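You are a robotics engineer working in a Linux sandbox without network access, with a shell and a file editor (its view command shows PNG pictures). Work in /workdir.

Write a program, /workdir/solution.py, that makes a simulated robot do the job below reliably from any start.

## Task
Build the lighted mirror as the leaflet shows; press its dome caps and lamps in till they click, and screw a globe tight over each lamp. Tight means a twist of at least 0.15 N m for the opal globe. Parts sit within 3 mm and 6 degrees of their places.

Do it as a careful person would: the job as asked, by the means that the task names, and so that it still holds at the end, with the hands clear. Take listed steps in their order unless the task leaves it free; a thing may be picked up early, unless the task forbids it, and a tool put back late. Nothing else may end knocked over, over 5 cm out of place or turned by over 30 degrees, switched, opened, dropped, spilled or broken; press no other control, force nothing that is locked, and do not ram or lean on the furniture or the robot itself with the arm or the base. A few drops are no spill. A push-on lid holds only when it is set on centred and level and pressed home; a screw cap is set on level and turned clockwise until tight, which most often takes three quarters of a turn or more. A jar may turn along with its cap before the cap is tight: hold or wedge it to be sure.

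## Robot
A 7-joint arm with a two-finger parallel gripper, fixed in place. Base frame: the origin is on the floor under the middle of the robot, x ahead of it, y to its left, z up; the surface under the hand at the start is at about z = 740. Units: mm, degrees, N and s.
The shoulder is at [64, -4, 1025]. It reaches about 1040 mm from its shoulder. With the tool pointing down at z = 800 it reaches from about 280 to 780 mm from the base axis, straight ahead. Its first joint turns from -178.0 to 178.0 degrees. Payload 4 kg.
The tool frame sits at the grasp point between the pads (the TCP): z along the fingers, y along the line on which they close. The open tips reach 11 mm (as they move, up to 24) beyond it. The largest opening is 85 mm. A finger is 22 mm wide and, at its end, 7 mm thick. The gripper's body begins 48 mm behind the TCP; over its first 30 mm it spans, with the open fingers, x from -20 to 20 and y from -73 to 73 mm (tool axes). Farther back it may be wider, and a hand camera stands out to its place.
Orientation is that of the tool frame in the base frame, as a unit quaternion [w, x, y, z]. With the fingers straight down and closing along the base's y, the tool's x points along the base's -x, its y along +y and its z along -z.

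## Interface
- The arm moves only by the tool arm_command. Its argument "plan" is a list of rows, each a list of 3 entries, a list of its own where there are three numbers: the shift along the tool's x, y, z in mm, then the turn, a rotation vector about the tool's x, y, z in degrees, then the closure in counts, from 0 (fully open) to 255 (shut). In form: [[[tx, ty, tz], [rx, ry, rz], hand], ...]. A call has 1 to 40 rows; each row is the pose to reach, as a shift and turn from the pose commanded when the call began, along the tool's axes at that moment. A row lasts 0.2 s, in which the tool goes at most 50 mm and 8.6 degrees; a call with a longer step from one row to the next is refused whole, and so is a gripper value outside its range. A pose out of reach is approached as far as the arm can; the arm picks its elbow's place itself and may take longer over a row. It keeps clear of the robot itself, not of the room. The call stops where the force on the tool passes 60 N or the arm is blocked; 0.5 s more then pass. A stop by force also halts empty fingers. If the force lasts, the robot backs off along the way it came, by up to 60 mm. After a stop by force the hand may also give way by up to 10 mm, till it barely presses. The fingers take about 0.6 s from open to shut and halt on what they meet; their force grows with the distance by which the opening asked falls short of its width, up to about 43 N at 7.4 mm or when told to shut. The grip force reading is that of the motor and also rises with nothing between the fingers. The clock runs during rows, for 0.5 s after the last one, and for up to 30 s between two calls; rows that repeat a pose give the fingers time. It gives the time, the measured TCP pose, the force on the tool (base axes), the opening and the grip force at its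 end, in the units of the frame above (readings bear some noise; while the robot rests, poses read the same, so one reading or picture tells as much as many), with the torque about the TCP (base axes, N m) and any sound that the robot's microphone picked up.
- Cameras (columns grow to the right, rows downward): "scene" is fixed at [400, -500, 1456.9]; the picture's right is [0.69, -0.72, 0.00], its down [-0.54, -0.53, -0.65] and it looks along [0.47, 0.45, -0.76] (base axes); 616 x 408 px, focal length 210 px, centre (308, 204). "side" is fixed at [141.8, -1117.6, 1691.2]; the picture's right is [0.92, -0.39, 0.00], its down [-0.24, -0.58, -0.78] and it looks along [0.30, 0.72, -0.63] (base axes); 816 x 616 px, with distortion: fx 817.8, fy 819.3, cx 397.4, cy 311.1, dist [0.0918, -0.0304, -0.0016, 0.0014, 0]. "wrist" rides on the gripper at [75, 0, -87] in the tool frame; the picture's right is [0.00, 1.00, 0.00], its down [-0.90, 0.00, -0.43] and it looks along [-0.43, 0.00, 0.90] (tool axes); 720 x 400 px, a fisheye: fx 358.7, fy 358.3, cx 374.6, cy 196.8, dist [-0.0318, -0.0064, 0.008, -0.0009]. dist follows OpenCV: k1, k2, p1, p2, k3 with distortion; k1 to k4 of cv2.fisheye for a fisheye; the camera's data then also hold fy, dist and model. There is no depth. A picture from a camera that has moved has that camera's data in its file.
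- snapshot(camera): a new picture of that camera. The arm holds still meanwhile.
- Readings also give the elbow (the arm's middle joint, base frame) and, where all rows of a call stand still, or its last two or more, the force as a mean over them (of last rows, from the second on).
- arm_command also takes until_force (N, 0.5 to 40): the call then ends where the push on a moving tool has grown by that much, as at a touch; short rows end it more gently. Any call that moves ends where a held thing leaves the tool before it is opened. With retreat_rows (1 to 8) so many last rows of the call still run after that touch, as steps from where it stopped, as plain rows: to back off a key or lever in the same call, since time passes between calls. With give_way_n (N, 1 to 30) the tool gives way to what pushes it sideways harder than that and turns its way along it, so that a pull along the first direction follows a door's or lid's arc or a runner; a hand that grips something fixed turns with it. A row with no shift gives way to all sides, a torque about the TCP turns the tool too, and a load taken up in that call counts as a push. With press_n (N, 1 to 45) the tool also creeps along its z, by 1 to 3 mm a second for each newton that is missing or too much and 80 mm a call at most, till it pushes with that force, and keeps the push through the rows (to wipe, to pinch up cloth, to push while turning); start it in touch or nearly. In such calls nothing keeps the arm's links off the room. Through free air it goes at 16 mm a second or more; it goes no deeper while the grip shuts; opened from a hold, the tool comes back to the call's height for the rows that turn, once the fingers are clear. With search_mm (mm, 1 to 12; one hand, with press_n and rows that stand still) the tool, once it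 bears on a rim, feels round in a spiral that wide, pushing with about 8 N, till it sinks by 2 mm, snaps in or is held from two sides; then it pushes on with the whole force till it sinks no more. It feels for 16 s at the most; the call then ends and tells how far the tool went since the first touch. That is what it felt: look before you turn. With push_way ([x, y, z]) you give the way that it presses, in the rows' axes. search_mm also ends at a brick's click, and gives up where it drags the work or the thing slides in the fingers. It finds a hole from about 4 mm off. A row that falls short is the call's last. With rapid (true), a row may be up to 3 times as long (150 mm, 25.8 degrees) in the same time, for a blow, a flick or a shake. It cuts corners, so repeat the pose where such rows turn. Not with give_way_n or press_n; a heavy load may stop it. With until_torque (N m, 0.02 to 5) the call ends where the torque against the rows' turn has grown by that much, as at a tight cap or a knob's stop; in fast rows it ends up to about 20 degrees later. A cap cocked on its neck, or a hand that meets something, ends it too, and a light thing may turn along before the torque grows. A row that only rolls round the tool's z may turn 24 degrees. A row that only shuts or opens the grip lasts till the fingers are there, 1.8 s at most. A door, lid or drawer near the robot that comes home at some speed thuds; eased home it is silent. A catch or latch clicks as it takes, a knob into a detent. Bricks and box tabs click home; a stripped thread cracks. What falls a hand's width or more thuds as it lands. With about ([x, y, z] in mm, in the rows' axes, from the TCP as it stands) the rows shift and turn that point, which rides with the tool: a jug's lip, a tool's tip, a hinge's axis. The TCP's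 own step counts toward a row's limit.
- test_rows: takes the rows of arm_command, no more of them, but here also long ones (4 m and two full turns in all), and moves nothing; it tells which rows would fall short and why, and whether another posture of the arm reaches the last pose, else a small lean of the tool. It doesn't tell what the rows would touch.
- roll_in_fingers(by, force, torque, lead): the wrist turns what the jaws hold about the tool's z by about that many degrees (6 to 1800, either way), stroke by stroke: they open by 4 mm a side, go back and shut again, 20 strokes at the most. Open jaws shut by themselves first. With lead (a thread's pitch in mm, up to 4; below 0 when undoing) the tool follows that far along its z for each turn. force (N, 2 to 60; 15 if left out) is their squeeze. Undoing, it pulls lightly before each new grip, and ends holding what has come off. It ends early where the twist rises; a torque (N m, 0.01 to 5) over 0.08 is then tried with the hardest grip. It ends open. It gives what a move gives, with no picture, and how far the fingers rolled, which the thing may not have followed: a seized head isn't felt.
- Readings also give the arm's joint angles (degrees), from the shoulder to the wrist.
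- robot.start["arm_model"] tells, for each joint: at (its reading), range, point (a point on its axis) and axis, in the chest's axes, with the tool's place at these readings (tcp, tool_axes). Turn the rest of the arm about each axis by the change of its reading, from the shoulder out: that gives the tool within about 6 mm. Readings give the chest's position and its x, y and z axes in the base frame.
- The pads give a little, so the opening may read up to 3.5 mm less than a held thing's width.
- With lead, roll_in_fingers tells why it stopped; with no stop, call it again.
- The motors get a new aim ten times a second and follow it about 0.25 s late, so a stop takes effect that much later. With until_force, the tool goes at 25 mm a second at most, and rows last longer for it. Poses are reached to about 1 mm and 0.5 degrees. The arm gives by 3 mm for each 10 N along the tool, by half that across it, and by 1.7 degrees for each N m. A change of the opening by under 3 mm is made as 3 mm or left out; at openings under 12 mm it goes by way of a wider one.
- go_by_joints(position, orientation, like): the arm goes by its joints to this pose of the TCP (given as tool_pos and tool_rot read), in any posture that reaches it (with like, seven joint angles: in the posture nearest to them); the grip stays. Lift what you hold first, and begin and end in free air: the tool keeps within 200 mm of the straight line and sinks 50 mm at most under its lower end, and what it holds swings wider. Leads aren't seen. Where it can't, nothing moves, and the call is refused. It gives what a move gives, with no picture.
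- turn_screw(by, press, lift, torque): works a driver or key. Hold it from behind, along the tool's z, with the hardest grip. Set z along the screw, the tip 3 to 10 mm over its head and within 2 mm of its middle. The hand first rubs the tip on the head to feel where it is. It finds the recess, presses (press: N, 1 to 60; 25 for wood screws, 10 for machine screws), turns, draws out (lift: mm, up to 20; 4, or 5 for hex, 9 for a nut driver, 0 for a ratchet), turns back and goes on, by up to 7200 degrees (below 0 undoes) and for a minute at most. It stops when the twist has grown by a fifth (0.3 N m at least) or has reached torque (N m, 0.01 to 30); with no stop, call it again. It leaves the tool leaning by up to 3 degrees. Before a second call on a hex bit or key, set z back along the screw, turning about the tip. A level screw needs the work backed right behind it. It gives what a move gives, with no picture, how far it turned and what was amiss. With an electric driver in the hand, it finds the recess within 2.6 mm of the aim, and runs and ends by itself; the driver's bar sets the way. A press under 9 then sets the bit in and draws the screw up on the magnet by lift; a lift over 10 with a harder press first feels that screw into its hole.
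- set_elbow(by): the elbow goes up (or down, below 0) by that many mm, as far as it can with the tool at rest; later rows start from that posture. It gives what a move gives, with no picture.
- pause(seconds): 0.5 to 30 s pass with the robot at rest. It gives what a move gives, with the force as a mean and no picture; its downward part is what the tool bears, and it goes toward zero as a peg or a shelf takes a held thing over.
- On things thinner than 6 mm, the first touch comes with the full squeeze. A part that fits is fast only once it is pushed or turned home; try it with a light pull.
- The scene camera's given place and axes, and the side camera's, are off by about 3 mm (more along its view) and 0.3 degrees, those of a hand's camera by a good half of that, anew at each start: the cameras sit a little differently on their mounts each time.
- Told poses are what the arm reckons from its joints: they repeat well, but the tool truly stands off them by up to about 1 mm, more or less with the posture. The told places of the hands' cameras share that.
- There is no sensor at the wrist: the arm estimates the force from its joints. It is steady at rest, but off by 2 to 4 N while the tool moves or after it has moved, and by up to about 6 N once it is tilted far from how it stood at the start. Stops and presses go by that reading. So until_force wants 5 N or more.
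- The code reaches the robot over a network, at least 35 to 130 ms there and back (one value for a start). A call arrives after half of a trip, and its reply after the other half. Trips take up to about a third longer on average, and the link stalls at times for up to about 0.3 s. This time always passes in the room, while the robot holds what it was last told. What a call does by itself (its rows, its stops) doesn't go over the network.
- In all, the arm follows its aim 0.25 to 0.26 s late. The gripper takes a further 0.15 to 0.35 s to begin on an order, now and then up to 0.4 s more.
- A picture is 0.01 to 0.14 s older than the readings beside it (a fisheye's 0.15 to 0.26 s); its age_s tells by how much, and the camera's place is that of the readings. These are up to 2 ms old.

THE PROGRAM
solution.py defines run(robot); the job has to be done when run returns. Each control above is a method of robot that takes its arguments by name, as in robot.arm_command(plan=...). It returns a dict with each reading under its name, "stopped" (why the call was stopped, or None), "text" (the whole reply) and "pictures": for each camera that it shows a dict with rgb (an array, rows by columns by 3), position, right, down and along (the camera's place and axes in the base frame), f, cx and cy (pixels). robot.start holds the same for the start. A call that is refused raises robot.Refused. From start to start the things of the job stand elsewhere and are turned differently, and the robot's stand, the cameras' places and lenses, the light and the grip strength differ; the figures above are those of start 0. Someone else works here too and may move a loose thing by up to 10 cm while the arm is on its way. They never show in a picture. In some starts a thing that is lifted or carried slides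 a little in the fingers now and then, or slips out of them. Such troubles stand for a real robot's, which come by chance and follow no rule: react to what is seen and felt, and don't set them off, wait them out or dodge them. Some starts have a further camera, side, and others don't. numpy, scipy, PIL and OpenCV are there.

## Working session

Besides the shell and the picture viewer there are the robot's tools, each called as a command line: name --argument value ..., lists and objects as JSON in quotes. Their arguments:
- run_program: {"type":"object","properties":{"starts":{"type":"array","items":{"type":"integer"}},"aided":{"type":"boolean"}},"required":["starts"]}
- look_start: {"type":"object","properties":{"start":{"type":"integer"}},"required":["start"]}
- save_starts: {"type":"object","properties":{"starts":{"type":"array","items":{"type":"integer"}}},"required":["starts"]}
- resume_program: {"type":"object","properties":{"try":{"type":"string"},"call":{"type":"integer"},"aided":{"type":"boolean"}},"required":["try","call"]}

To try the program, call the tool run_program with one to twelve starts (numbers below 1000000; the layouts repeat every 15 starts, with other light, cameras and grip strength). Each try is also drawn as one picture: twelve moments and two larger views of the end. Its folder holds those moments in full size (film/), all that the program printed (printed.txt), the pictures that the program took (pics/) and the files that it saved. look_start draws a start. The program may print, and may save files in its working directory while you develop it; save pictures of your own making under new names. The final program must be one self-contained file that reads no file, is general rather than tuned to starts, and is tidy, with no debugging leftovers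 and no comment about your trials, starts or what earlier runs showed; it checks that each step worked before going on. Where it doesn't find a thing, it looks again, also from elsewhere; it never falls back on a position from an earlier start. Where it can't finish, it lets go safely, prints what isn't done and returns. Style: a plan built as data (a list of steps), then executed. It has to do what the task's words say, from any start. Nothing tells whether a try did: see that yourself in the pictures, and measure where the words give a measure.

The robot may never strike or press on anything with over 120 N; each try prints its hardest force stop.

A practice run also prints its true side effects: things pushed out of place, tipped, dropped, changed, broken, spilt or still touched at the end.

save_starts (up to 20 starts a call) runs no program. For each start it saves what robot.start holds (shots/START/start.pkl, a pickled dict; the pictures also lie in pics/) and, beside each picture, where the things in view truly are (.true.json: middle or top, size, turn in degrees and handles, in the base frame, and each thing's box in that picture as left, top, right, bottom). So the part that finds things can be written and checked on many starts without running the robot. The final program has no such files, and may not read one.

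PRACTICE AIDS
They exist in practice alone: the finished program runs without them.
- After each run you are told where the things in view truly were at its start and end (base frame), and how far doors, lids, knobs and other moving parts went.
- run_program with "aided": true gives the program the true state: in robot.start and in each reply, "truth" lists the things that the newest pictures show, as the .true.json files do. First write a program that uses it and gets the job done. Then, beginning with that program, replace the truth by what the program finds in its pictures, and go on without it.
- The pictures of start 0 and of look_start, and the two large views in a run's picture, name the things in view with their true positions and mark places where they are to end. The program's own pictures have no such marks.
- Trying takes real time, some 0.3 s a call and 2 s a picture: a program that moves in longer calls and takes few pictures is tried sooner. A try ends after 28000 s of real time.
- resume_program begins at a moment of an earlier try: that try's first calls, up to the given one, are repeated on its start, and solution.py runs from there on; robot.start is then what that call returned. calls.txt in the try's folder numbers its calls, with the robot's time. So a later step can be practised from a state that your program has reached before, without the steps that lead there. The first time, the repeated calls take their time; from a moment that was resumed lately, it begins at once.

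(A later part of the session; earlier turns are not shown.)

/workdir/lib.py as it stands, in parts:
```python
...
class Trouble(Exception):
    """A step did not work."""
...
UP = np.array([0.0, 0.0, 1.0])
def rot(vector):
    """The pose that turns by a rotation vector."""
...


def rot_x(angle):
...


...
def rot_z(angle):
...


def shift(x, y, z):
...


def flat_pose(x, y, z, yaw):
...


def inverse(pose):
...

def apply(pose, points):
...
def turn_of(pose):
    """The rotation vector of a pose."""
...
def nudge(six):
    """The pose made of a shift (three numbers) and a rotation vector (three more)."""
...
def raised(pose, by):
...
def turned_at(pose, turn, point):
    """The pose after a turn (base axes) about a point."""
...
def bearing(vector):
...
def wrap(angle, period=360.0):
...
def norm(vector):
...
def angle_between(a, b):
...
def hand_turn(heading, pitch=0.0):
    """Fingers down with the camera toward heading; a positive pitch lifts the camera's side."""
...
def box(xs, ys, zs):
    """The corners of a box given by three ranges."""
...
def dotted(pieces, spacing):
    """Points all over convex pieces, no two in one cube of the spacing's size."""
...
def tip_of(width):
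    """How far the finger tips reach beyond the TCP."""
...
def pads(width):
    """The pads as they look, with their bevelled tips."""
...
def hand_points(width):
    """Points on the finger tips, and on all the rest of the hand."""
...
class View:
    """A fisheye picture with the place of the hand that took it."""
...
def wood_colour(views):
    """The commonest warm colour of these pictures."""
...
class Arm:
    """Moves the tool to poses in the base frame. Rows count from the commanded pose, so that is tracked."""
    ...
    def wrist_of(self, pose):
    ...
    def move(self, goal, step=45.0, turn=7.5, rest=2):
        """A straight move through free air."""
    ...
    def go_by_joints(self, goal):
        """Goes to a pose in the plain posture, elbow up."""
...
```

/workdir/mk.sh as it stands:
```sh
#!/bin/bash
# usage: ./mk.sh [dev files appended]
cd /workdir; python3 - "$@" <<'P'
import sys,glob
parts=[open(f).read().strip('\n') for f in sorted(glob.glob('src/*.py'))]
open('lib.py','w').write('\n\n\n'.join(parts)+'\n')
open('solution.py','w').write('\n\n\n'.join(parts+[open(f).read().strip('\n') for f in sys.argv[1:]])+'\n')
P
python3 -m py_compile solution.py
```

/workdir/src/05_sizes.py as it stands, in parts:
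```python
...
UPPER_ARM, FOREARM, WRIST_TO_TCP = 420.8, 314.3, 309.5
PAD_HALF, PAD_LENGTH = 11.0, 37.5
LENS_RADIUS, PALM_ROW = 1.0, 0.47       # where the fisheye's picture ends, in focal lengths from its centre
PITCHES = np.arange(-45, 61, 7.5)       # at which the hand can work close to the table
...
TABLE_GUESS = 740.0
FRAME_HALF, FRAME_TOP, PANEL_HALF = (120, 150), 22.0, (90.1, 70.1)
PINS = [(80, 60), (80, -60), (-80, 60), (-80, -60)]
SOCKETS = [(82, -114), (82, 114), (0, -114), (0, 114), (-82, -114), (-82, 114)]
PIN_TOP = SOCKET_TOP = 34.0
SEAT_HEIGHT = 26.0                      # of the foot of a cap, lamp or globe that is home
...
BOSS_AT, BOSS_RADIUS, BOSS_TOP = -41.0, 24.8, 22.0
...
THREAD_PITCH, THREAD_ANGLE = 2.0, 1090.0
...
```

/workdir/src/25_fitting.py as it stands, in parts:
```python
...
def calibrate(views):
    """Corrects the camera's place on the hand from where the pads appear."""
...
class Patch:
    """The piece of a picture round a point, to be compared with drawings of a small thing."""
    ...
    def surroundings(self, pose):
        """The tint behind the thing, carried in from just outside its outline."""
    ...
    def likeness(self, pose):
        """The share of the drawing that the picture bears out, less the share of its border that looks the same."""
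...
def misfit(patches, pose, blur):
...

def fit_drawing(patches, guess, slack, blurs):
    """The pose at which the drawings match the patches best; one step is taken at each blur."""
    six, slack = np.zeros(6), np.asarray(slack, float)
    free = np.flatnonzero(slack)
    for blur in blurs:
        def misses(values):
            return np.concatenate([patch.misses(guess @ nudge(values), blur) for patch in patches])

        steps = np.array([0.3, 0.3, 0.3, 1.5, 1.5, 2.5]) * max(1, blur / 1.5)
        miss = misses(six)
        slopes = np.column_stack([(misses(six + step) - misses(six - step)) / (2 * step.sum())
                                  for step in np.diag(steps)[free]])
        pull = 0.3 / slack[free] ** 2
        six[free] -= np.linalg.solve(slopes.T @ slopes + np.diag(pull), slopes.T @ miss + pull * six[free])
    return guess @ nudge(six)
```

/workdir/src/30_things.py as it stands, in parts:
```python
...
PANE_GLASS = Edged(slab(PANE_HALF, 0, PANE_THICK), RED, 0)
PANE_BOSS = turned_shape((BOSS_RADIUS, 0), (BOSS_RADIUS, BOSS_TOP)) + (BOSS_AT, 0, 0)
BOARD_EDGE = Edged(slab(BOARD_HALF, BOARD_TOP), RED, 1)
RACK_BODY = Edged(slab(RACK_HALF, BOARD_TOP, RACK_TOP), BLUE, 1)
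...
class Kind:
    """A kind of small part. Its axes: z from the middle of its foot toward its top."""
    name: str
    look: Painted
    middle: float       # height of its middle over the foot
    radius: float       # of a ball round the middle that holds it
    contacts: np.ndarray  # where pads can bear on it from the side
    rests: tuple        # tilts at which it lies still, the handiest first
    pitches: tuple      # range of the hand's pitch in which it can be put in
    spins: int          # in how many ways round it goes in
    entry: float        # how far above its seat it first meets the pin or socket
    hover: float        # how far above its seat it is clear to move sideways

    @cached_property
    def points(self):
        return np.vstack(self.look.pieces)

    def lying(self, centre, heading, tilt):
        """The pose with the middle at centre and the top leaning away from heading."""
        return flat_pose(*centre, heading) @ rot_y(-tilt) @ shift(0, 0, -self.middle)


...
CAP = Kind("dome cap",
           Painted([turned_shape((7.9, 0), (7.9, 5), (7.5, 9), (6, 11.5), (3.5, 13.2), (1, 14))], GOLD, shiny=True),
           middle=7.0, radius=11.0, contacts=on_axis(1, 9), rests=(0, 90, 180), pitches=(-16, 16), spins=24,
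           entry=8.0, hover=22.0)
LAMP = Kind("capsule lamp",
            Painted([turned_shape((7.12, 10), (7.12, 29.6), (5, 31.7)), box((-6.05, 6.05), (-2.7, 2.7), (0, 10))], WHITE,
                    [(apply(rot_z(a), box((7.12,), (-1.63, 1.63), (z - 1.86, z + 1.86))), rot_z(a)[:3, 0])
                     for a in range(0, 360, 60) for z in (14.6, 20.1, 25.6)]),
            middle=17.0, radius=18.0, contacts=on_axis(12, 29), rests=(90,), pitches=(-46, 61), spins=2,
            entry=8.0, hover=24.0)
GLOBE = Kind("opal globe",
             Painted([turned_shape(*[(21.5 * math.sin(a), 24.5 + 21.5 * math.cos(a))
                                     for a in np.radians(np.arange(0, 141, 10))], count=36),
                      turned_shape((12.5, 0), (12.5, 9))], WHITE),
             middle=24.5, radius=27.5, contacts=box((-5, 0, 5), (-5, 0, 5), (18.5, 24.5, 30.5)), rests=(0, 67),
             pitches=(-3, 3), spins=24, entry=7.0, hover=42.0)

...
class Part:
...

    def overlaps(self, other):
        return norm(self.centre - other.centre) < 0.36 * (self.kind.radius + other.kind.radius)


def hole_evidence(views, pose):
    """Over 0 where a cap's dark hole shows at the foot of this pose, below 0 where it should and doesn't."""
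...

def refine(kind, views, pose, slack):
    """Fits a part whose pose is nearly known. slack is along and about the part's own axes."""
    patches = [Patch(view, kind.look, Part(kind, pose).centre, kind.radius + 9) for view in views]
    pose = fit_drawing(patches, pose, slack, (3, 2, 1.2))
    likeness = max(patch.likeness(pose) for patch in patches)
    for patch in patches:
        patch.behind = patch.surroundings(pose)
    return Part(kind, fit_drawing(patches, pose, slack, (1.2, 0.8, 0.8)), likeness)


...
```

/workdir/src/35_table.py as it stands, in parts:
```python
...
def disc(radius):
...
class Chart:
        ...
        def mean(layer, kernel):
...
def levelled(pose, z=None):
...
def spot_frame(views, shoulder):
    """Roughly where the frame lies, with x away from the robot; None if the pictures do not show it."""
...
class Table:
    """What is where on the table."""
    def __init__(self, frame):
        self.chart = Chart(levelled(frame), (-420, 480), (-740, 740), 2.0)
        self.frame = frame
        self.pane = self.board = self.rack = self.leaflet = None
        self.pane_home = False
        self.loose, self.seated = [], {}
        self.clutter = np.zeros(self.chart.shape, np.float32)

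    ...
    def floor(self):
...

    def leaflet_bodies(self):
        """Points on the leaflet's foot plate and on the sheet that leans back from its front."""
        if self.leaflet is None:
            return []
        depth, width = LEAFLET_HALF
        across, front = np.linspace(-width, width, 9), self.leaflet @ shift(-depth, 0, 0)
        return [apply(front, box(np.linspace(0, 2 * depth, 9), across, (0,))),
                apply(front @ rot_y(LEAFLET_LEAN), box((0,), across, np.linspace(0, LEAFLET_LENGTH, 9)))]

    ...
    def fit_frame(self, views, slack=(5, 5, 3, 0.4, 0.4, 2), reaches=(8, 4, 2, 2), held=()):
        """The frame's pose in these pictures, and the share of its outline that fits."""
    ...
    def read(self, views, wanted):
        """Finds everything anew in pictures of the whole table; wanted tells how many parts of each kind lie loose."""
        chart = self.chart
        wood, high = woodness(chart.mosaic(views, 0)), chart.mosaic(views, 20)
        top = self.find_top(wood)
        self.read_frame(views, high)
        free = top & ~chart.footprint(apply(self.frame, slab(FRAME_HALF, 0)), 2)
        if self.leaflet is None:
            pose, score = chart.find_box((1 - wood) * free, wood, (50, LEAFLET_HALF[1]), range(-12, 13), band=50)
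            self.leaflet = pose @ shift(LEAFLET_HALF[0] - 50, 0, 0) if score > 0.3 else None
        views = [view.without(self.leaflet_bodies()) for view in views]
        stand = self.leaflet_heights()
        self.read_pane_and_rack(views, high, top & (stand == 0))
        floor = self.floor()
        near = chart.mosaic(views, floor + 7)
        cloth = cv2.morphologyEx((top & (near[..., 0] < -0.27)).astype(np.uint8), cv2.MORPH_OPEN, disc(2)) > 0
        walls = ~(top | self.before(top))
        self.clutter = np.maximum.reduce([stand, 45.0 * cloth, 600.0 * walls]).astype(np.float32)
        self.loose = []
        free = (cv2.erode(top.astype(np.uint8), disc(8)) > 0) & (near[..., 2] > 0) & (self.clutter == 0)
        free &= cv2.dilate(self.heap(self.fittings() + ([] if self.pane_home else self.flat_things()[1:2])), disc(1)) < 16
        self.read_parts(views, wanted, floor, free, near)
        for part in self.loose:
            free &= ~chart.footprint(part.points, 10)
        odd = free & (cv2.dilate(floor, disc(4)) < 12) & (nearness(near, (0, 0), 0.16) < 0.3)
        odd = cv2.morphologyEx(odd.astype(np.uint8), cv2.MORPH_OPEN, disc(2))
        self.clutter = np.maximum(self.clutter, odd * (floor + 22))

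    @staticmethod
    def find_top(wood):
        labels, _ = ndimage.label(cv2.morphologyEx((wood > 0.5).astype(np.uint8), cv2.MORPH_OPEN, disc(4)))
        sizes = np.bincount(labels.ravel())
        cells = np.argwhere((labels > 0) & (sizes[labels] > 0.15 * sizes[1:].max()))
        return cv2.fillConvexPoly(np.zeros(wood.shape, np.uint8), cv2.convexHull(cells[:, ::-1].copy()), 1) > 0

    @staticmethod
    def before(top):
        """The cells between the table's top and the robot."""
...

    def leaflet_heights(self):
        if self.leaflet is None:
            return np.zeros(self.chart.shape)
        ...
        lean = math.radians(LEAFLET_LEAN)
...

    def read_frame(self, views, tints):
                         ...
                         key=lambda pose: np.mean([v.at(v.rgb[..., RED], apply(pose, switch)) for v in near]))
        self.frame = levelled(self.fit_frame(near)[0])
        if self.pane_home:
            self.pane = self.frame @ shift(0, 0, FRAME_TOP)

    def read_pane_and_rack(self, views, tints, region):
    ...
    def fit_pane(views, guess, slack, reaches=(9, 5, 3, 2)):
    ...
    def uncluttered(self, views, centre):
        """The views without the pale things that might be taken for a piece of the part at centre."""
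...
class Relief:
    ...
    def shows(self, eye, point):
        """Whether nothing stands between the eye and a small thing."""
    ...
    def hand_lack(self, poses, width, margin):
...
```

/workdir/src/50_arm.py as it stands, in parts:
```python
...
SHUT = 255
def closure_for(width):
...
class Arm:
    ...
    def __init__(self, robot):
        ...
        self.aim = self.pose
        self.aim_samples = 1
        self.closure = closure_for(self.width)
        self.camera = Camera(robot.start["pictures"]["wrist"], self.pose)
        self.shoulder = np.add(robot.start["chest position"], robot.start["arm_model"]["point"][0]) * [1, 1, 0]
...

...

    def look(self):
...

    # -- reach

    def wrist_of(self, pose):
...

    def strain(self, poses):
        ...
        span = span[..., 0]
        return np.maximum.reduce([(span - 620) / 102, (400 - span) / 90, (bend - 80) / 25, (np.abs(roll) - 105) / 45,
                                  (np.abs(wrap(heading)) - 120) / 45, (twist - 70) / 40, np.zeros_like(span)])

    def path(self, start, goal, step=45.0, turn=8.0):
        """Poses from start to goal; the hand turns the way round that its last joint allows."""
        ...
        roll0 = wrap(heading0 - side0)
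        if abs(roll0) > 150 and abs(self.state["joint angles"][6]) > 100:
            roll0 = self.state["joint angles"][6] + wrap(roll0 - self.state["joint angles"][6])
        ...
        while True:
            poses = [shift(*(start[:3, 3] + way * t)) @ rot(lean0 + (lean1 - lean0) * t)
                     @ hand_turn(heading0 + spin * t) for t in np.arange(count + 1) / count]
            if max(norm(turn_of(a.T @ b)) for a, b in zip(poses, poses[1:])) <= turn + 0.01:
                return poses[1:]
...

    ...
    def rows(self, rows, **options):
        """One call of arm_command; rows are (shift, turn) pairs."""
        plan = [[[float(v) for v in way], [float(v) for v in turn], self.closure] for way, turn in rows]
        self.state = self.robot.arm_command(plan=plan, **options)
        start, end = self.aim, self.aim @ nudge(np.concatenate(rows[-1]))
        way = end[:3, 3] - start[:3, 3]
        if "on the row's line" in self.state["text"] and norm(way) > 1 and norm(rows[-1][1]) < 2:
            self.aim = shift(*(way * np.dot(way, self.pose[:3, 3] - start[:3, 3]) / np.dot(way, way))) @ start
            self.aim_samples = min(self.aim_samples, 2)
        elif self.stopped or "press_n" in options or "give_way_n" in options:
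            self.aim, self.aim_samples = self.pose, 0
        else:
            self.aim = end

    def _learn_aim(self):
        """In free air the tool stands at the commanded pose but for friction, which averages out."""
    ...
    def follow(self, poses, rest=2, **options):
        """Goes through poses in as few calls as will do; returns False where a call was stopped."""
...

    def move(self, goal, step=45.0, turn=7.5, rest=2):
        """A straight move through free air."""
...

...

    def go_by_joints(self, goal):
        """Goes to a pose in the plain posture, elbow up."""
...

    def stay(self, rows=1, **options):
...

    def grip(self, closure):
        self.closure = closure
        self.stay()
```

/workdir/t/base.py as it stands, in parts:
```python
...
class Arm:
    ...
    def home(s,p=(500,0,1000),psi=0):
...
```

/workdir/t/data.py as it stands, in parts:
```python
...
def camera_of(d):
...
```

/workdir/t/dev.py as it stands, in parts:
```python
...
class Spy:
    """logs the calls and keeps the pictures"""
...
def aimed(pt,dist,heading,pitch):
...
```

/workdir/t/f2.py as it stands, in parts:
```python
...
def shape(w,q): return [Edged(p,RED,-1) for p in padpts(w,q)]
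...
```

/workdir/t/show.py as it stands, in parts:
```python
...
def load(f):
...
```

View /workdir/v/a.png

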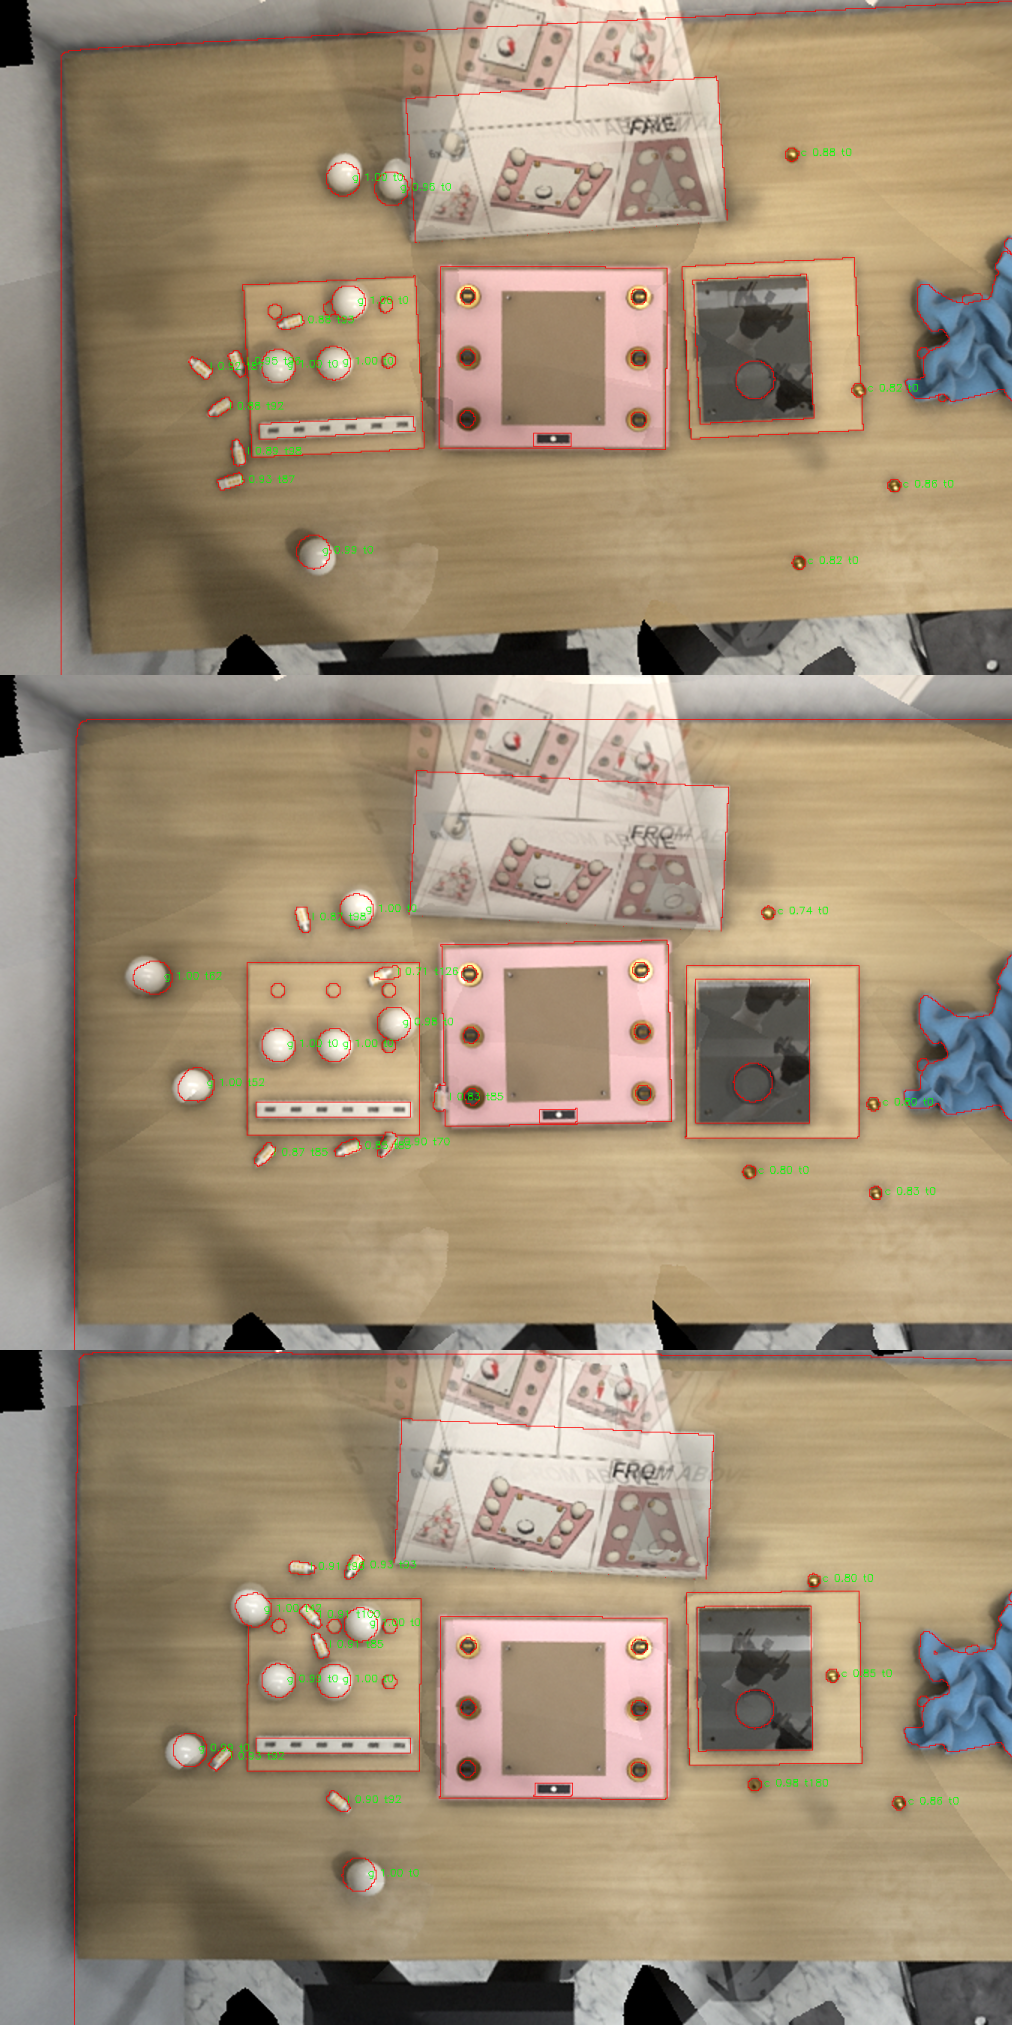

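```bash
cd /workdir
cat > t/e5.py <<'E'
def run(robot):
    robot=Spy(robot); a=Arm(robot)
    fr=[t for t in robot.start['truth'] if 'frame' in t['name']][0]
    F=flat_pose(fr['centre'][0],fr['centre'][1],740,fr['yaw']+90)
    s=apply(F,[82,-114,0]); h=bearing(s-a.shoulder); print(a.shoulder,s,norm((s-a.shoulder)[:2]))
    u=(s-a.shoulder)*[1,1,0]; u/=norm(u)
    a.go_by_joints(shift(*(s-u*60+UP*120))@hand_turn(h)); 
    for back,z in((40,95),(20,95),(10,95),(5,95),(0,65),(0,80),(0,95),(0,105),(-6,95)):
        g=shift(*(s-u*back+UP*z))@hand_turn(h); a.move(g,20); m=inverse(g)@a.pose
        print(back,z,'span %.1f'%norm(a.wrist_of(g)),m[:3,3],turn_of(m),'j4',a.state['joint angles'][3],a.state['force'],[l for l in a.state['text'].split('\n') if 'short' in l or 'reach' in l])
    for dh in(-120,120):
        g=shift(*(s+UP*66))@hand_turn(h+dh); a.move(raised(g,10)); a.move(g); m=inverse(g)@a.pose
        print(dh,'span %.1f'%norm(a.wrist_of(g)),m[:3,3],turn_of(m),a.state['joint angles'])
    a.move(shift(*(s-u*160+UP*160))@hand_turn(h))
    a.state=robot.set_elbow(by=200); print(a.state['text'][-300:])
E
./mk.sh t/dev.py t/e5.py
```

```text
(no output)
```

run_program --starts '[3]' --aided true

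```text
start 3: the program ran to its end; ended at 40 s after 17 calls; force stops 0; side effects: none; picture: runs/010_start3/film.png
truly, at the start (base frame, mm): mirror frame middle [649.0, -152.0, 757.0], turned -85.0 degrees; mirror pane middle [662.0, -421.0, 767.0], turned -92.0 degrees; dome cap middle [747.0, -525.0, 755.0], turned -27.0 degrees; dome cap middle [453.0, -560.0, 747.0], turned 123.0 degrees; dome cap middle [428.0, -295.0, 747.0], turned 71.0 degrees; dome cap middle [548.0, -607.0, 747.0], turned 96.0 degrees; capsule lamp middle [729.0, 188.0, 755.0], turned -88.0 degrees; capsule lamp middle [474.0, 220.0, 747.0], turned -115.0 degrees; capsule lamp middle [548.0, 291.0, 747.0], turned -61.0 degrees; capsule lamp middle [500.0, 110.0, 747.0], turned -141.0 degrees; capsule lamp middle [547.0, 175.0, 755.0], turned -79.0 degrees; capsule lamp middle [510.0, 220.0, 747.0], turned 106.0 degrees; opal globe middle [655.0, 214.0, 771.0], turned -90.0 degrees; opal globe middle [655.0, 140.0, 771.0], turned -90.0 degrees; opal globe middle [387.0, 82.0, 763.0], turned 45.0 degrees; opal globe middle [375.0, -10.0, 763.0], turned -92.0 degrees
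truly, at the end (base frame, mm): mirror frame middle [649.0, -152.0, 757.0], turned -85.0 degrees; mirror pane middle [662.0, -421.0, 767.0], turned -92.0 degrees; dome cap middle [747.0, -525.0, 755.0], turned -27.0 degrees; dome cap middle [453.0, -560.0, 747.0], turned 123.0 degrees; dome cap middle [428.0, -295.0, 747.0], turned 71.0 degrees; dome cap middle [548.0, -607.0, 747.0], turned 96.0 degrees; capsule lamp middle [729.0, 188.0, 755.0], turned -88.0 degrees; capsule lamp middle [474.0, 220.0, 747.0], turned -115.0 degrees; capsule lamp middle [548.0, 291.0, 747.0], turned -61.0 degrees; capsule lamp middle [500.0, 110.0, 747.0], turned -141.0 degrees; capsule lamp middle [547.0, 175.0, 755.0], turned -79.0 degrees; capsule lamp middle [510.0, 220.0, 747.0], turned 106.0 degrees; opal globe middle [655.0, 214.0, 771.0], turned -90.0 degrees; opal globe middle [655.0, 140.0, 771.0], turned -90.0 degrees; opal globe middle [387.0, 82.0, 763.0], turned 45.0 degrees; opal globe middle [375.0, -10.0, 763.0], turned -92.0 degrees
[  60.1    0.  1024.8] [ 740.62 -258.42  740.  ] 727.9375882723801
40 95 span 698.3 [ 0.23 -0.43  0.4 ] [0.02 0.11 0.07] j4 37.7 [-0.7, 0.2, -0.6] []
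20 95 span 718.0 [0.05 0.49 0.1 ] [0.02 0.11 0.07] j4 26.0 [0.4, 0.0, -0.7] []
10 95 span 727.8 [-0.37 -0.47 -0.2 ] [0.02 0.11 0.07] j4 17.9 [-0.7, 0.0, -0.5] []
5 95 span 732.8 [-0.65  0.41  0.2 ] [0.02 0.11 0.07] j4 12.3 [0.9, 0.6, -0.8] []
0 65 span 733.4 [-0.05  0.21  0.3 ] [0.02 0.11 0.07] j4 9.8 [-0.2, -0.2, 0.3] []
0 80 span 735.4 [-0.17  0.47  0.3 ] [0.02 0.11 0.07] j4 2.4 [-0.6, -0.4, 0.3] []
0 95 span 737.7 [-1.12 -0.34 -0.1 ] [-0.18  0.27  0.07] j4 2.0 [1.5, 0.8, 0.0] []
0 105 span 739.4 [-1.18 -0.22  9.9 ] [-0.18  0.27  0.07] j4 2.0 [1.5, 0.9, 0.0] ['out of reach, approached as far as the arm can: row 1 (row 1: joint 4 at its end (1 is at the shoulder); short by 10.0 mm and 0.0 degrees)']
-6 95 span 743.6 [-7.12 -0.34 -0.1 ] [-0.18  0.27  0.07] j4 2.0 [1.5, 0.9, 0.0] ['out of reach, approached as far as the arm can: row 1 (row 1: joint 4 at its end (1 is at the shoulder); short by 6.0 mm and 0.0 degrees)']
-120 span 733.6 [0.6  0.25 0.4 ] [ 0.12 -0.32 -0.2 ] [-18.7, 78.0, 26.2, 11.5, -25.9, 91.4, -116.9]
120 span 733.6 [0.19 0.21 0.  ] [ 0.07  0.09 -0.04] [-19.6, 80.2, 28.1, 6.0, -27.8, 94.7, 121.6]
t_torque: [0.3, -0.08, 0.18]
width: 85.2
gripper_force: 0.1
joint angles: [-9.9, 42.8, 21.2, 72.5, -15.5, 67.6, 11.1]
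elbow: [341.9, -55.0, 1332.1]
out of reach, approached as far as the arm can: row 1
chest position: [0.1, 0.0, 1024.8]
chest axes: [[1.0, 0.0, 0.0], [0.0, 1.0, 0.0], [0.0, 0.0, 1.0]]
```

```bash
cd /workdir; ls runs; grep -h -o -i -E "(stopped|heard|search|felt|touch)[^|]{0,260}" runs/00[2-6]*/printed.txt runs/*/log.txt 2>/dev/null | sed -E 's/[0-9.-]+/N/g' | cut -c1-260 | sort | uniq -c | sort -rn | head -30; cat t/base.py | head -60 | cut -c1-220
```

```text
002_start0
003_start0
004_start0
005_start0
006_start0
007_start1
007_start4
007_start5
007_start7
008_start14
008_start5
008_start7
009_start0
010_start3
     10 stopped in row N: the force on the tool changed by as much as was asked; the commanded pose now lies on the row's line, as far along as the tool got"]
      2 touch [ N  N N]
      1 touch [N  N  N]
      1 touch [ N N N]
      1 stopped', 'text', 'time', 'tool_pos', 'tool_rot', 'force', 'wrist_torque', 'width', 'gripper_force', 'joint angles', 'elbow', "joints allow a turn about the tool's z of", 'chest position', 'chest axes', 'truth', 'pictures'])
      1 stopped', 'text', 'taken', 'truth', 'pictures'])
      1 stopped in row N: the torque grew by the amount asked; the commanded pose is now the measured one']
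      1 stopped in row N: it sank and bears again, or is held from two sides; the commanded pose is now the measured one']
      1 search_mm': N} N N [N, N, N] F [N, N, N] T [N, N, N] w N N ['mean force: [N, N, N]', 'the tool went since the first touch: [N, N, N]', 'heard: snap', 'stopped in row N: it sank and bears again, or is held fr
      1 search_mm': N, 'push_way': [npNfloatN(N), npNfloatN(N), npNfloatN(N)]} N N [N, N, N] F [N, N, N] T [N, N, N] w N N ['mean force: [N, N, N]', 'the tool went since the first touch: [N
      1 search_mm': N, 'push_way': [N, N, N]} N N [N, N, N] F [N, N, N] T [N, N, N] w N N ['mean force: [N, N, N]', 'the tool went since the first touch: [N, N, N]', 'heard: snap', 
import math, pickle, time
import numpy as np, cv2
from scipy.spatial.transform import Rotation as Rot
np.set_printoptions(precision=2,suppress=True)
def qR(q): return Rot.from_quat([q[1],q[2],q[3],q[0]]).as_matrix()
def Rq(R):
    q=Rot.from_matrix(R).as_quat(); return [float(q[3]),float(q[0]),float(q[1]),float(q[2])]
def Rz(a): return Rot.from_euler('z',a,degrees=True).as_matrix()
def Ry(a): return Rot.from_euler('y',a,degrees=True).as_matrix()
def Rx(a): return Rot.from_euler('x',a,degrees=True).as_matrix()
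def V(*a): return np.array(a,float)
def H(psi,tilt=0): # tilt>0: camera up, fingers point toward heading
    return Rz(psi)@Ry(-tilt)@np.diag([1.,-1,-1])
class Arm:
    def __init__(s,robot):
        s.r=robot; s.last=robot.start; s.hand=0; s.n=0; s.cp=s.p; s.cR=s.R; s.k=1
    @property
    def p(s): return np.array(s.last['tool_pos'],float)
    @property
    def R(s): return qR(s.last['tool_rot'])
    def call(s,name,**k):
        o=getattr(s.r,name)(**k)
        if 'tool_pos' in o: s.last=o
        s.n+=1
        if name=='arm_command':
            t,rv,_=k['plan'][-1]; tgt=s.cp+s.cR@np.array(t,float); tR=s.cR@Rot.from_rotvec(rv,degrees=True).as_matrix()
            if o['stopped'] and 'on the row' in o['text'] and np.linalg.norm(t)>0:
                u=(tgt-s.cp)/np.linalg.norm(t); s.cp=s.cp+u*(u@(s.p-s.cp))
                if np.linalg.norm(rv)>1: s.cR=s.R
            elif o['stopped'] or 'press_n' in k or 'give_way_n' in k: s.cp,s.cR=s.p,s.R
            else: s.cp,s.cR=tgt,tR
            if o['stopped'] or 'press_n' in k: s.k=0
            elif np.linalg.norm(t)>10 and np.linalg.norm(o['force'])<5.5:
                s.k+=1; g=max(1/s.k,0.15); s.cp=s.cp+g*(s.p-s.cp); s.cR=s.cR@Rot.from_rotvec(g*Rot.from_matrix(s.cR.T@s.R).as_rotvec()).as_matrix()
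        elif name=='go_by_joints': s.cp,s.cR=np.array(k['position'],float),qR(k['orientation'])
        elif name=='roll_in_fingers': s.cp,s.cR=s.p,s.R; s.k=0
        std=('time','tool_pos','tool_rot','force','wrist_torque','width','gripper_force','joint angles','elbow','chest','joints allow')
        extra=[l for l in o['text'].split('\n') if not l.startswith(std)]
        if name!='snapshot': print(s.n,name[:4],{a:b for a,b in k.items() if a not in('plan','position','orientation','like')},len(k.get('plan',[])),o.get('time'),o.get('tool_pos'),'F',o.get('force'),'T',o.get('wrist_tor
        return o
    def rows(s,p,R,step=45,deg=8,hand=None,hold=0):
        if hand is not None: s.hand=hand
        d=s.cR.T@(np.array(p,float)-s.cp); rv=np.degrees(Rot.from_matrix(s.cR.T@R).as_rotvec())
        n=max(1,math.ceil(np.linalg.norm(d)/step),math.ceil(np.linalg.norm(rv)/deg))
        rows=[[list(d*i/n),list(rv*i/n),s.hand] for i in range(1,n+1)]
        return rows+[rows[-1]]*hold
    def move(s,p,R=None,step=45,deg=8,hand=None,hold=0,**k):
        return s.call('arm_command',plan=s.rows(p,s.cR if R is None else R,step,deg,hand,hold),**k)
    def fine(s,p,R,n=1):
        s.move(p,R,hold=1)
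        print('   err',s.p-p,np.degrees(Rot.from_matrix(s.R@R.T).as_rotvec()),s.last['joint angles'])
    def rel(s,d,**k): return s.move(s.cp+np.array(d,float),None,**k)
    def still(s,n,**k): return s.call('arm_command',plan=[[[0,0,0],[0,0,0],s.hand]]*n,**k)
    def grip(s,c,n=1):
        s.hand=c; return s.still(n)
    def snap(s,name,cam='wrist'):
        o=s.call('snapshot',camera=cam); o['state']={k:v for k,v in s.last.items() if k!='pictures'}
        pickle.dump(o,open(name+'.pkl','wb'))
        return o
    def find(s,name,near,cam='side'):
```

```bash
cd /workdir; python3 - <<'P'
s=open('src/25_fitting.py').read()
s=s[:s.index('def fit_drawing')]+'''def fit_drawing(patches, guess, axes, slack, blurs):
    """The pose at which the drawings match the patches best; one step is taken at each blur.

    slack tells how far the thing may be from the guess, along and about the given axes.
    """
    six, slack, inner = np.zeros(6), np.asarray(slack, float), inverse(axes) @ guess
    free = np.flatnonzero(slack)
    for blur in blurs:
        def misses(values):
            return np.concatenate([patch.misses(axes @ nudge(values) @ inner, blur) for patch in patches])

        steps = np.array([0.3, 0.3, 0.3, 1.5, 1.5, 2.5]) * max(1, blur / 1.5)
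        slopes = np.column_stack([(misses(six + step) - misses(six - step)) / (2 * step.sum())
                                  for step in np.diag(steps)[free]])
        pull = 0.3 / slack[free] ** 2
        six[free] -= np.linalg.solve(slopes.T @ slopes + np.diag(pull), slopes.T @ misses(six) + pull * six[free])
    return axes @ nudge(six) @ inner
'''
open('src/25_fitting.py','w').write(s)

s=open('src/30_things.py').read()
s=s.replace('''    def overlaps(self, other):''','''    def axes(self, side=None):
        """Axes at the middle with z along the part, and y toward side or else level."""
        z = self.pose[:3, 2]
        if side is None:
            side = np.cross(UP, z) if abs(z[2]) < 0.99 else self.pose[:3, 1]
        x = np.cross(side, z) / norm(np.cross(side, z))
        axes = shift(*self.centre)
        axes[:3, :3] = np.column_stack([x, np.cross(z, x), z])
        return axes

    def overlaps(self, other):''')
s=s[:s.index('def refine')]+'''def refine(view, part, side, slack):
    """Fits a part whose pose is nearly known; slack is along and about part.axes(side)."""
    kind, axes = part.kind, part.axes(side)
    patch = Patch(view, kind.look, part.centre, kind.radius + 10)
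    rolls = (0, -20, 20, -40, 40) if kind is LAMP else (0,)
    pose = min((fit_drawing([patch], part.pose @ rot_z(roll), axes, slack, (4, 3, 2, 1.2, 0.8)) for roll in rolls),
               key=lambda pose: misfit([patch], pose, 0.7) + 0.002 * norm(turn_of(inverse(pose) @ part.pose)))
    patch.behind = patch.surroundings(pose)
    pose = fit_drawing([patch], pose, Part(kind, pose).axes(side), np.minimum(slack, (1, 1, 1, 2, 2, 5)), (1.2, 0.8))
    return Part(kind, pose, patch.likeness(pose))


def measure(kind, views, centre):
    """Finds how a part lies near centre by trying the ways in which it can."""
    patches = [Patch(view, kind.look, centre, kind.radius + 12) for view in views]

    def best(poses, count, blur):
        return sorted(poses, key=lambda pose: misfit(patches, pose, blur))[:count]

    def fitted(pose, blurs):
        lies = abs(pose[2, 2]) < 0.9
        slack = 4, 6, 6, 20 * lies, (6 if kind is LAMP else 0) * lies, 30 * (kind is LAMP)
        return fit_drawing(patches, pose, Part(kind, pose).axes(), slack, blurs)

    def cost(pose):
        bias = 0.3 ** hole_evidence(views, pose) if kind is CAP else 1
        return misfit(patches, pose, 0.7) * bias * (1 if pose[2, 2] > 0.9 else 1.1)

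    poses = []
    for tilt in kind.rests:
        if poses:
            centre = Part(kind, poses[0]).centre
        slides = (-8, 0, 8) if kind is LAMP else (0,)
        guesses = [kind.lying(centre, heading, tilt) @ shift(0, 0, slide)
                   for heading in (range(0, 360, 20) if tilt % 180 else [0]) for slide in slides]
        poses += [fitted(pose, (4, 4, 3, 2, 1.5)) for pose in best(guesses, 3, 1.5 if poses else 4)]
    if kind is LAMP:
        poses = best([pose @ flip @ rot_z(roll) for pose in poses for roll in range(0, 180, 15)
                      for flip in (np.eye(4), shift(0, 0, 41) @ rot_x(180))], 4, 1.5)
    pose = min((fitted(pose, (2, 1.2, 0.7, 0.7)) for pose in poses), key=cost)
    return Part(kind, pose, float(np.mean([patch.likeness(pose) for patch in patches])))
'''
open('src/30_things.py','w').write(s)

s=open('src/35_table.py').read()
s=s.replace("""        walls = ~(top | self.before(top))
""","""        walls = ndimage.maximum_filter1d(top, 61, axis=0, origin=-30) == 0     # none on the robot's side
        self.inland = cv2.erode(top.astype(np.uint8), disc(35)) > 0
""")
a=s.index('    @staticmethod\n    def before'); b=s.index('    def leaflet_heights')
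s=s[:a]+s[b:]
s=s.replace("self.pane = self.board = self.rack = self.leaflet = None","self.pane = self.board = self.rack = self.leaflet = self.inland = None")
open('src/35_table.py','w').write(s)

s=open('src/50_arm.py').read()
s=s.replace('''        self.aim_samples = 1
''','''        self.aim_samples = 1
        self.clicks = 0
''')
s=s.replace('''    @property
    def clicked(self):
        return any(line.startswith("heard") and ("snap" in line or "click" in line)
                   for line in self.state["text"].splitlines())
''','''    @property
    def joints(self):
        return self.state["joint angles"]
''')
s=s.replace('self.state["joint angles"][6]','self.joints[6]')
s=s.replace("(span - 620) / 102","(span - 620) / (FULL_SPAN - 620)")
s=s.replace('''    def path(self, start''','''    def eased(self, pose, span=FULL_SPAN):
        """The pose, leant about the TCP as little as brings the wrist within span of the shoulder."""
        for _ in range(3):
            wrist = self.wrist_of(pose)
            axis = np.cross(pose[:3, 2], wrist) / norm(wrist)
            if norm(wrist) > span and norm(axis) > 0.3:
                lean = math.degrees((norm(wrist) - span) / WRIST_TO_TCP) / norm(axis) ** 2
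                pose = turned_at(pose, rot(axis * lean), pose[:3, 3])
        return pose

    def path(self, start''')
s=s.replace('''            poses = [shift(*(start[:3, 3] + way * t)) @ rot(lean0 + (lean1 - lean0) * t)
                     @ hand_turn(heading0 + spin * t) for t in np.arange(count + 1) / count]
''','''            poses = [self.eased(shift(*(start[:3, 3] + way * t)) @ rot(lean0 + (lean1 - lean0) * t)
                                @ hand_turn(heading0 + spin * t)) for t in np.arange(count + 1) / count]
''')
s=s.replace('''        self.state = self.robot.arm_command(plan=plan, **options)
        start, end = self.aim, self.aim @ nudge(np.concatenate(rows[-1]))
        way = end[:3, 3] - start[:3, 3]
        if "on the row's line" in self.state["text"] and norm(way) > 1 and norm(rows[-1][1]) < 2:
            self.aim = shift(*(way * np.dot(way, self.pose[:3, 3] - start[:3, 3]) / np.dot(way, way))) @ start
            self.aim_samples = min(self.aim_samples, 2)
        elif self.stopped or "press_n" in options or "give_way_n" in options:
            self.aim, self.aim_samples = self.pose, 0
        else:
            self.aim = end
''','''        self.state = self.robot.arm_command(plan=plan, **options)
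        self.clicks += any(line.startswith("heard") and ("snap" in line or "click" in line)
                           for line in self.state["text"].splitlines())
        way, turn = rows[-1]
        if "on the row's line" in self.state["text"] and norm(way) > 1 and norm(turn) < 2:
            share = np.dot(way, (inverse(self.aim) @ self.pose)[:3, 3]) / np.dot(way, way)
            self.aim, self.aim_samples = self.aim @ nudge(share * np.concatenate(rows[-1])), min(self.aim_samples, 2)
        elif self.stopped or "press_n" in options:
            self.aim, self.aim_samples = self.pose, 0
        else:
            self.aim = self.aim @ nudge(np.concatenate(rows[-1]))
''')
a=s.index('    def move(self'); b=s.index('    def go_by_joints')
s=s[:a]+'''    def move(self, *goals, step=40.0):
        """Straight moves through free air, easing round the corners."""
        poses = [self.aim]
        for goal in goals:
            poses += self.path(poses[-1], goal, step, 7.5)
            poses.append(poses[-1])
        if not self.follow(poses[1:], rest=1):
            raise Trouble(f"the arm {self.stopped}")
        miss = inverse(self.aim) @ self.pose
        self._learn_aim()
        if norm(miss[:3, 3]) > 8 or norm(turn_of(miss)) > 4:
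            raise Trouble("the arm fell short of a pose")

    def rise(self, by, step=15.0):
        self.move(raised(self.aim, by), step=step)

    def lower(self, goal, beyond, force=7.0, gently=7.0):
        """Sinks to goal, or up to so far beyond, until it touches. Gives the height over goal at which it ended."""
        near = raised(goal, min(gently, self.aim[2, 3] - goal[2, 3]))
        poses = self.path(self.aim, near, 5.0) + self.path(near, raised(goal, -beyond), 1.3)
        if not self.follow(poses, rest=1, until_force=force) and "as was asked" not in self.stopped:
            raise Trouble(f"the arm {self.stopped}")
        return self.pose[2, 3] - goal[2, 3]

    def press(self, force):
        """Pushes straight down, from a touch, until the push has grown by force."""
        self.lower(self.aim, 0.3 * force + 12, force)

    def search(self, force, width):
        """Feels for a hole under what the hand holds."""
        self.stay(10, press_n=force, search_mm=width, push_way=(-self.aim[2, :3]).tolist())

'''+s[b:]
s=s.replace('''    def grip(self, closure):
        self.closure = closure
        self.stay()
''','''    def open(self, width):
        self.closure = closure_for(width)
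        self.stay()

    def shut(self):
        self.closure = SHUT
        self.stay()
''')
open('src/50_arm.py','w').write(s)
s=open('src/05_sizes.py').read()
s=s.replace("PAD_HALF, PAD_LENGTH","FULL_SPAN = 735.0                       # from the shoulder to the wrist of the stretched arm\nPAD_HALF, PAD_LENGTH")
open('src/05_sizes.py','w').write(s)
P
cat > src/55_planner.py <<'E'
# ---------------------------------------------------------------- choosing grasps, places and ways

STAGING_COST = 3.0      # of putting a part down to take it anew
CORE = box((-3, 0, 3), (-3, 0, 3), (-3, 0, 3))


@dataclass
class Hold:
    """A thing in the hand: its pose in the tool's axes, its points there, and its width between the pads."""
    kind: Kind
    pose: np.ndarray
    width: float

    @property
    def points(self):
        return apply(self.pose, PANE_POINTS if self.kind is None else self.kind.points[::3])

    @property
    def square(self):
        """Whether the pads bear on its sides, so that pitching the hand tilts it."""
        return abs(self.pose[1, 2]) < 0.15

    @property
    def pitch(self):
        """The hand's pitch at which it stands upright."""
        return math.degrees(math.atan2(self.pose[0, 2], -self.pose[2, 2]))

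    @property
    def ready(self):
        return self.square and self.kind.pitches[0] <= self.pitch <= self.kind.pitches[1]

    def best_rest(self, pitch_now):
        """The number of the handiest rest in which it can be put down, and the hand's pitch for that."""
        if self.square:
            for number, tilt in enumerate(self.kind.rests):
                pitch = min(wrap(self.pitch + tilt), wrap(self.pitch - tilt), key=lambda p: abs(p - 8))
                if PITCHES[0] - 3 <= pitch <= PITCHES[-1] + 3:
                    return number, pitch
        return len(self.kind.rests) - 1, pitch_now

    def drop(self, pitch):
        """How far it hangs over the table when the finger tips touch."""
        turn, tips = hand_turn(0, pitch), box((-PAD_HALF, PAD_HALF), (0,), (tip_of(self.width),))
        return max(0.0, apply(turn, self.points)[:, 2].min() - apply(turn, tips)[:, 2].min())


@dataclass
class Choice:
    """A pose for the tool, with what goes with it."""
    cost: float
    tool: np.ndarray = None
    opening: float = None
    hold: Hold = None
    place: tuple = None


NO_CHOICE = Choice(math.inf)


class Planner:
    def __init__(self, arm, table):
        self.arm, self.table = arm, table
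        self.random = np.random.default_rng(0)
        self.whim = 0.0     # grows after a failure, so that the next choice is another

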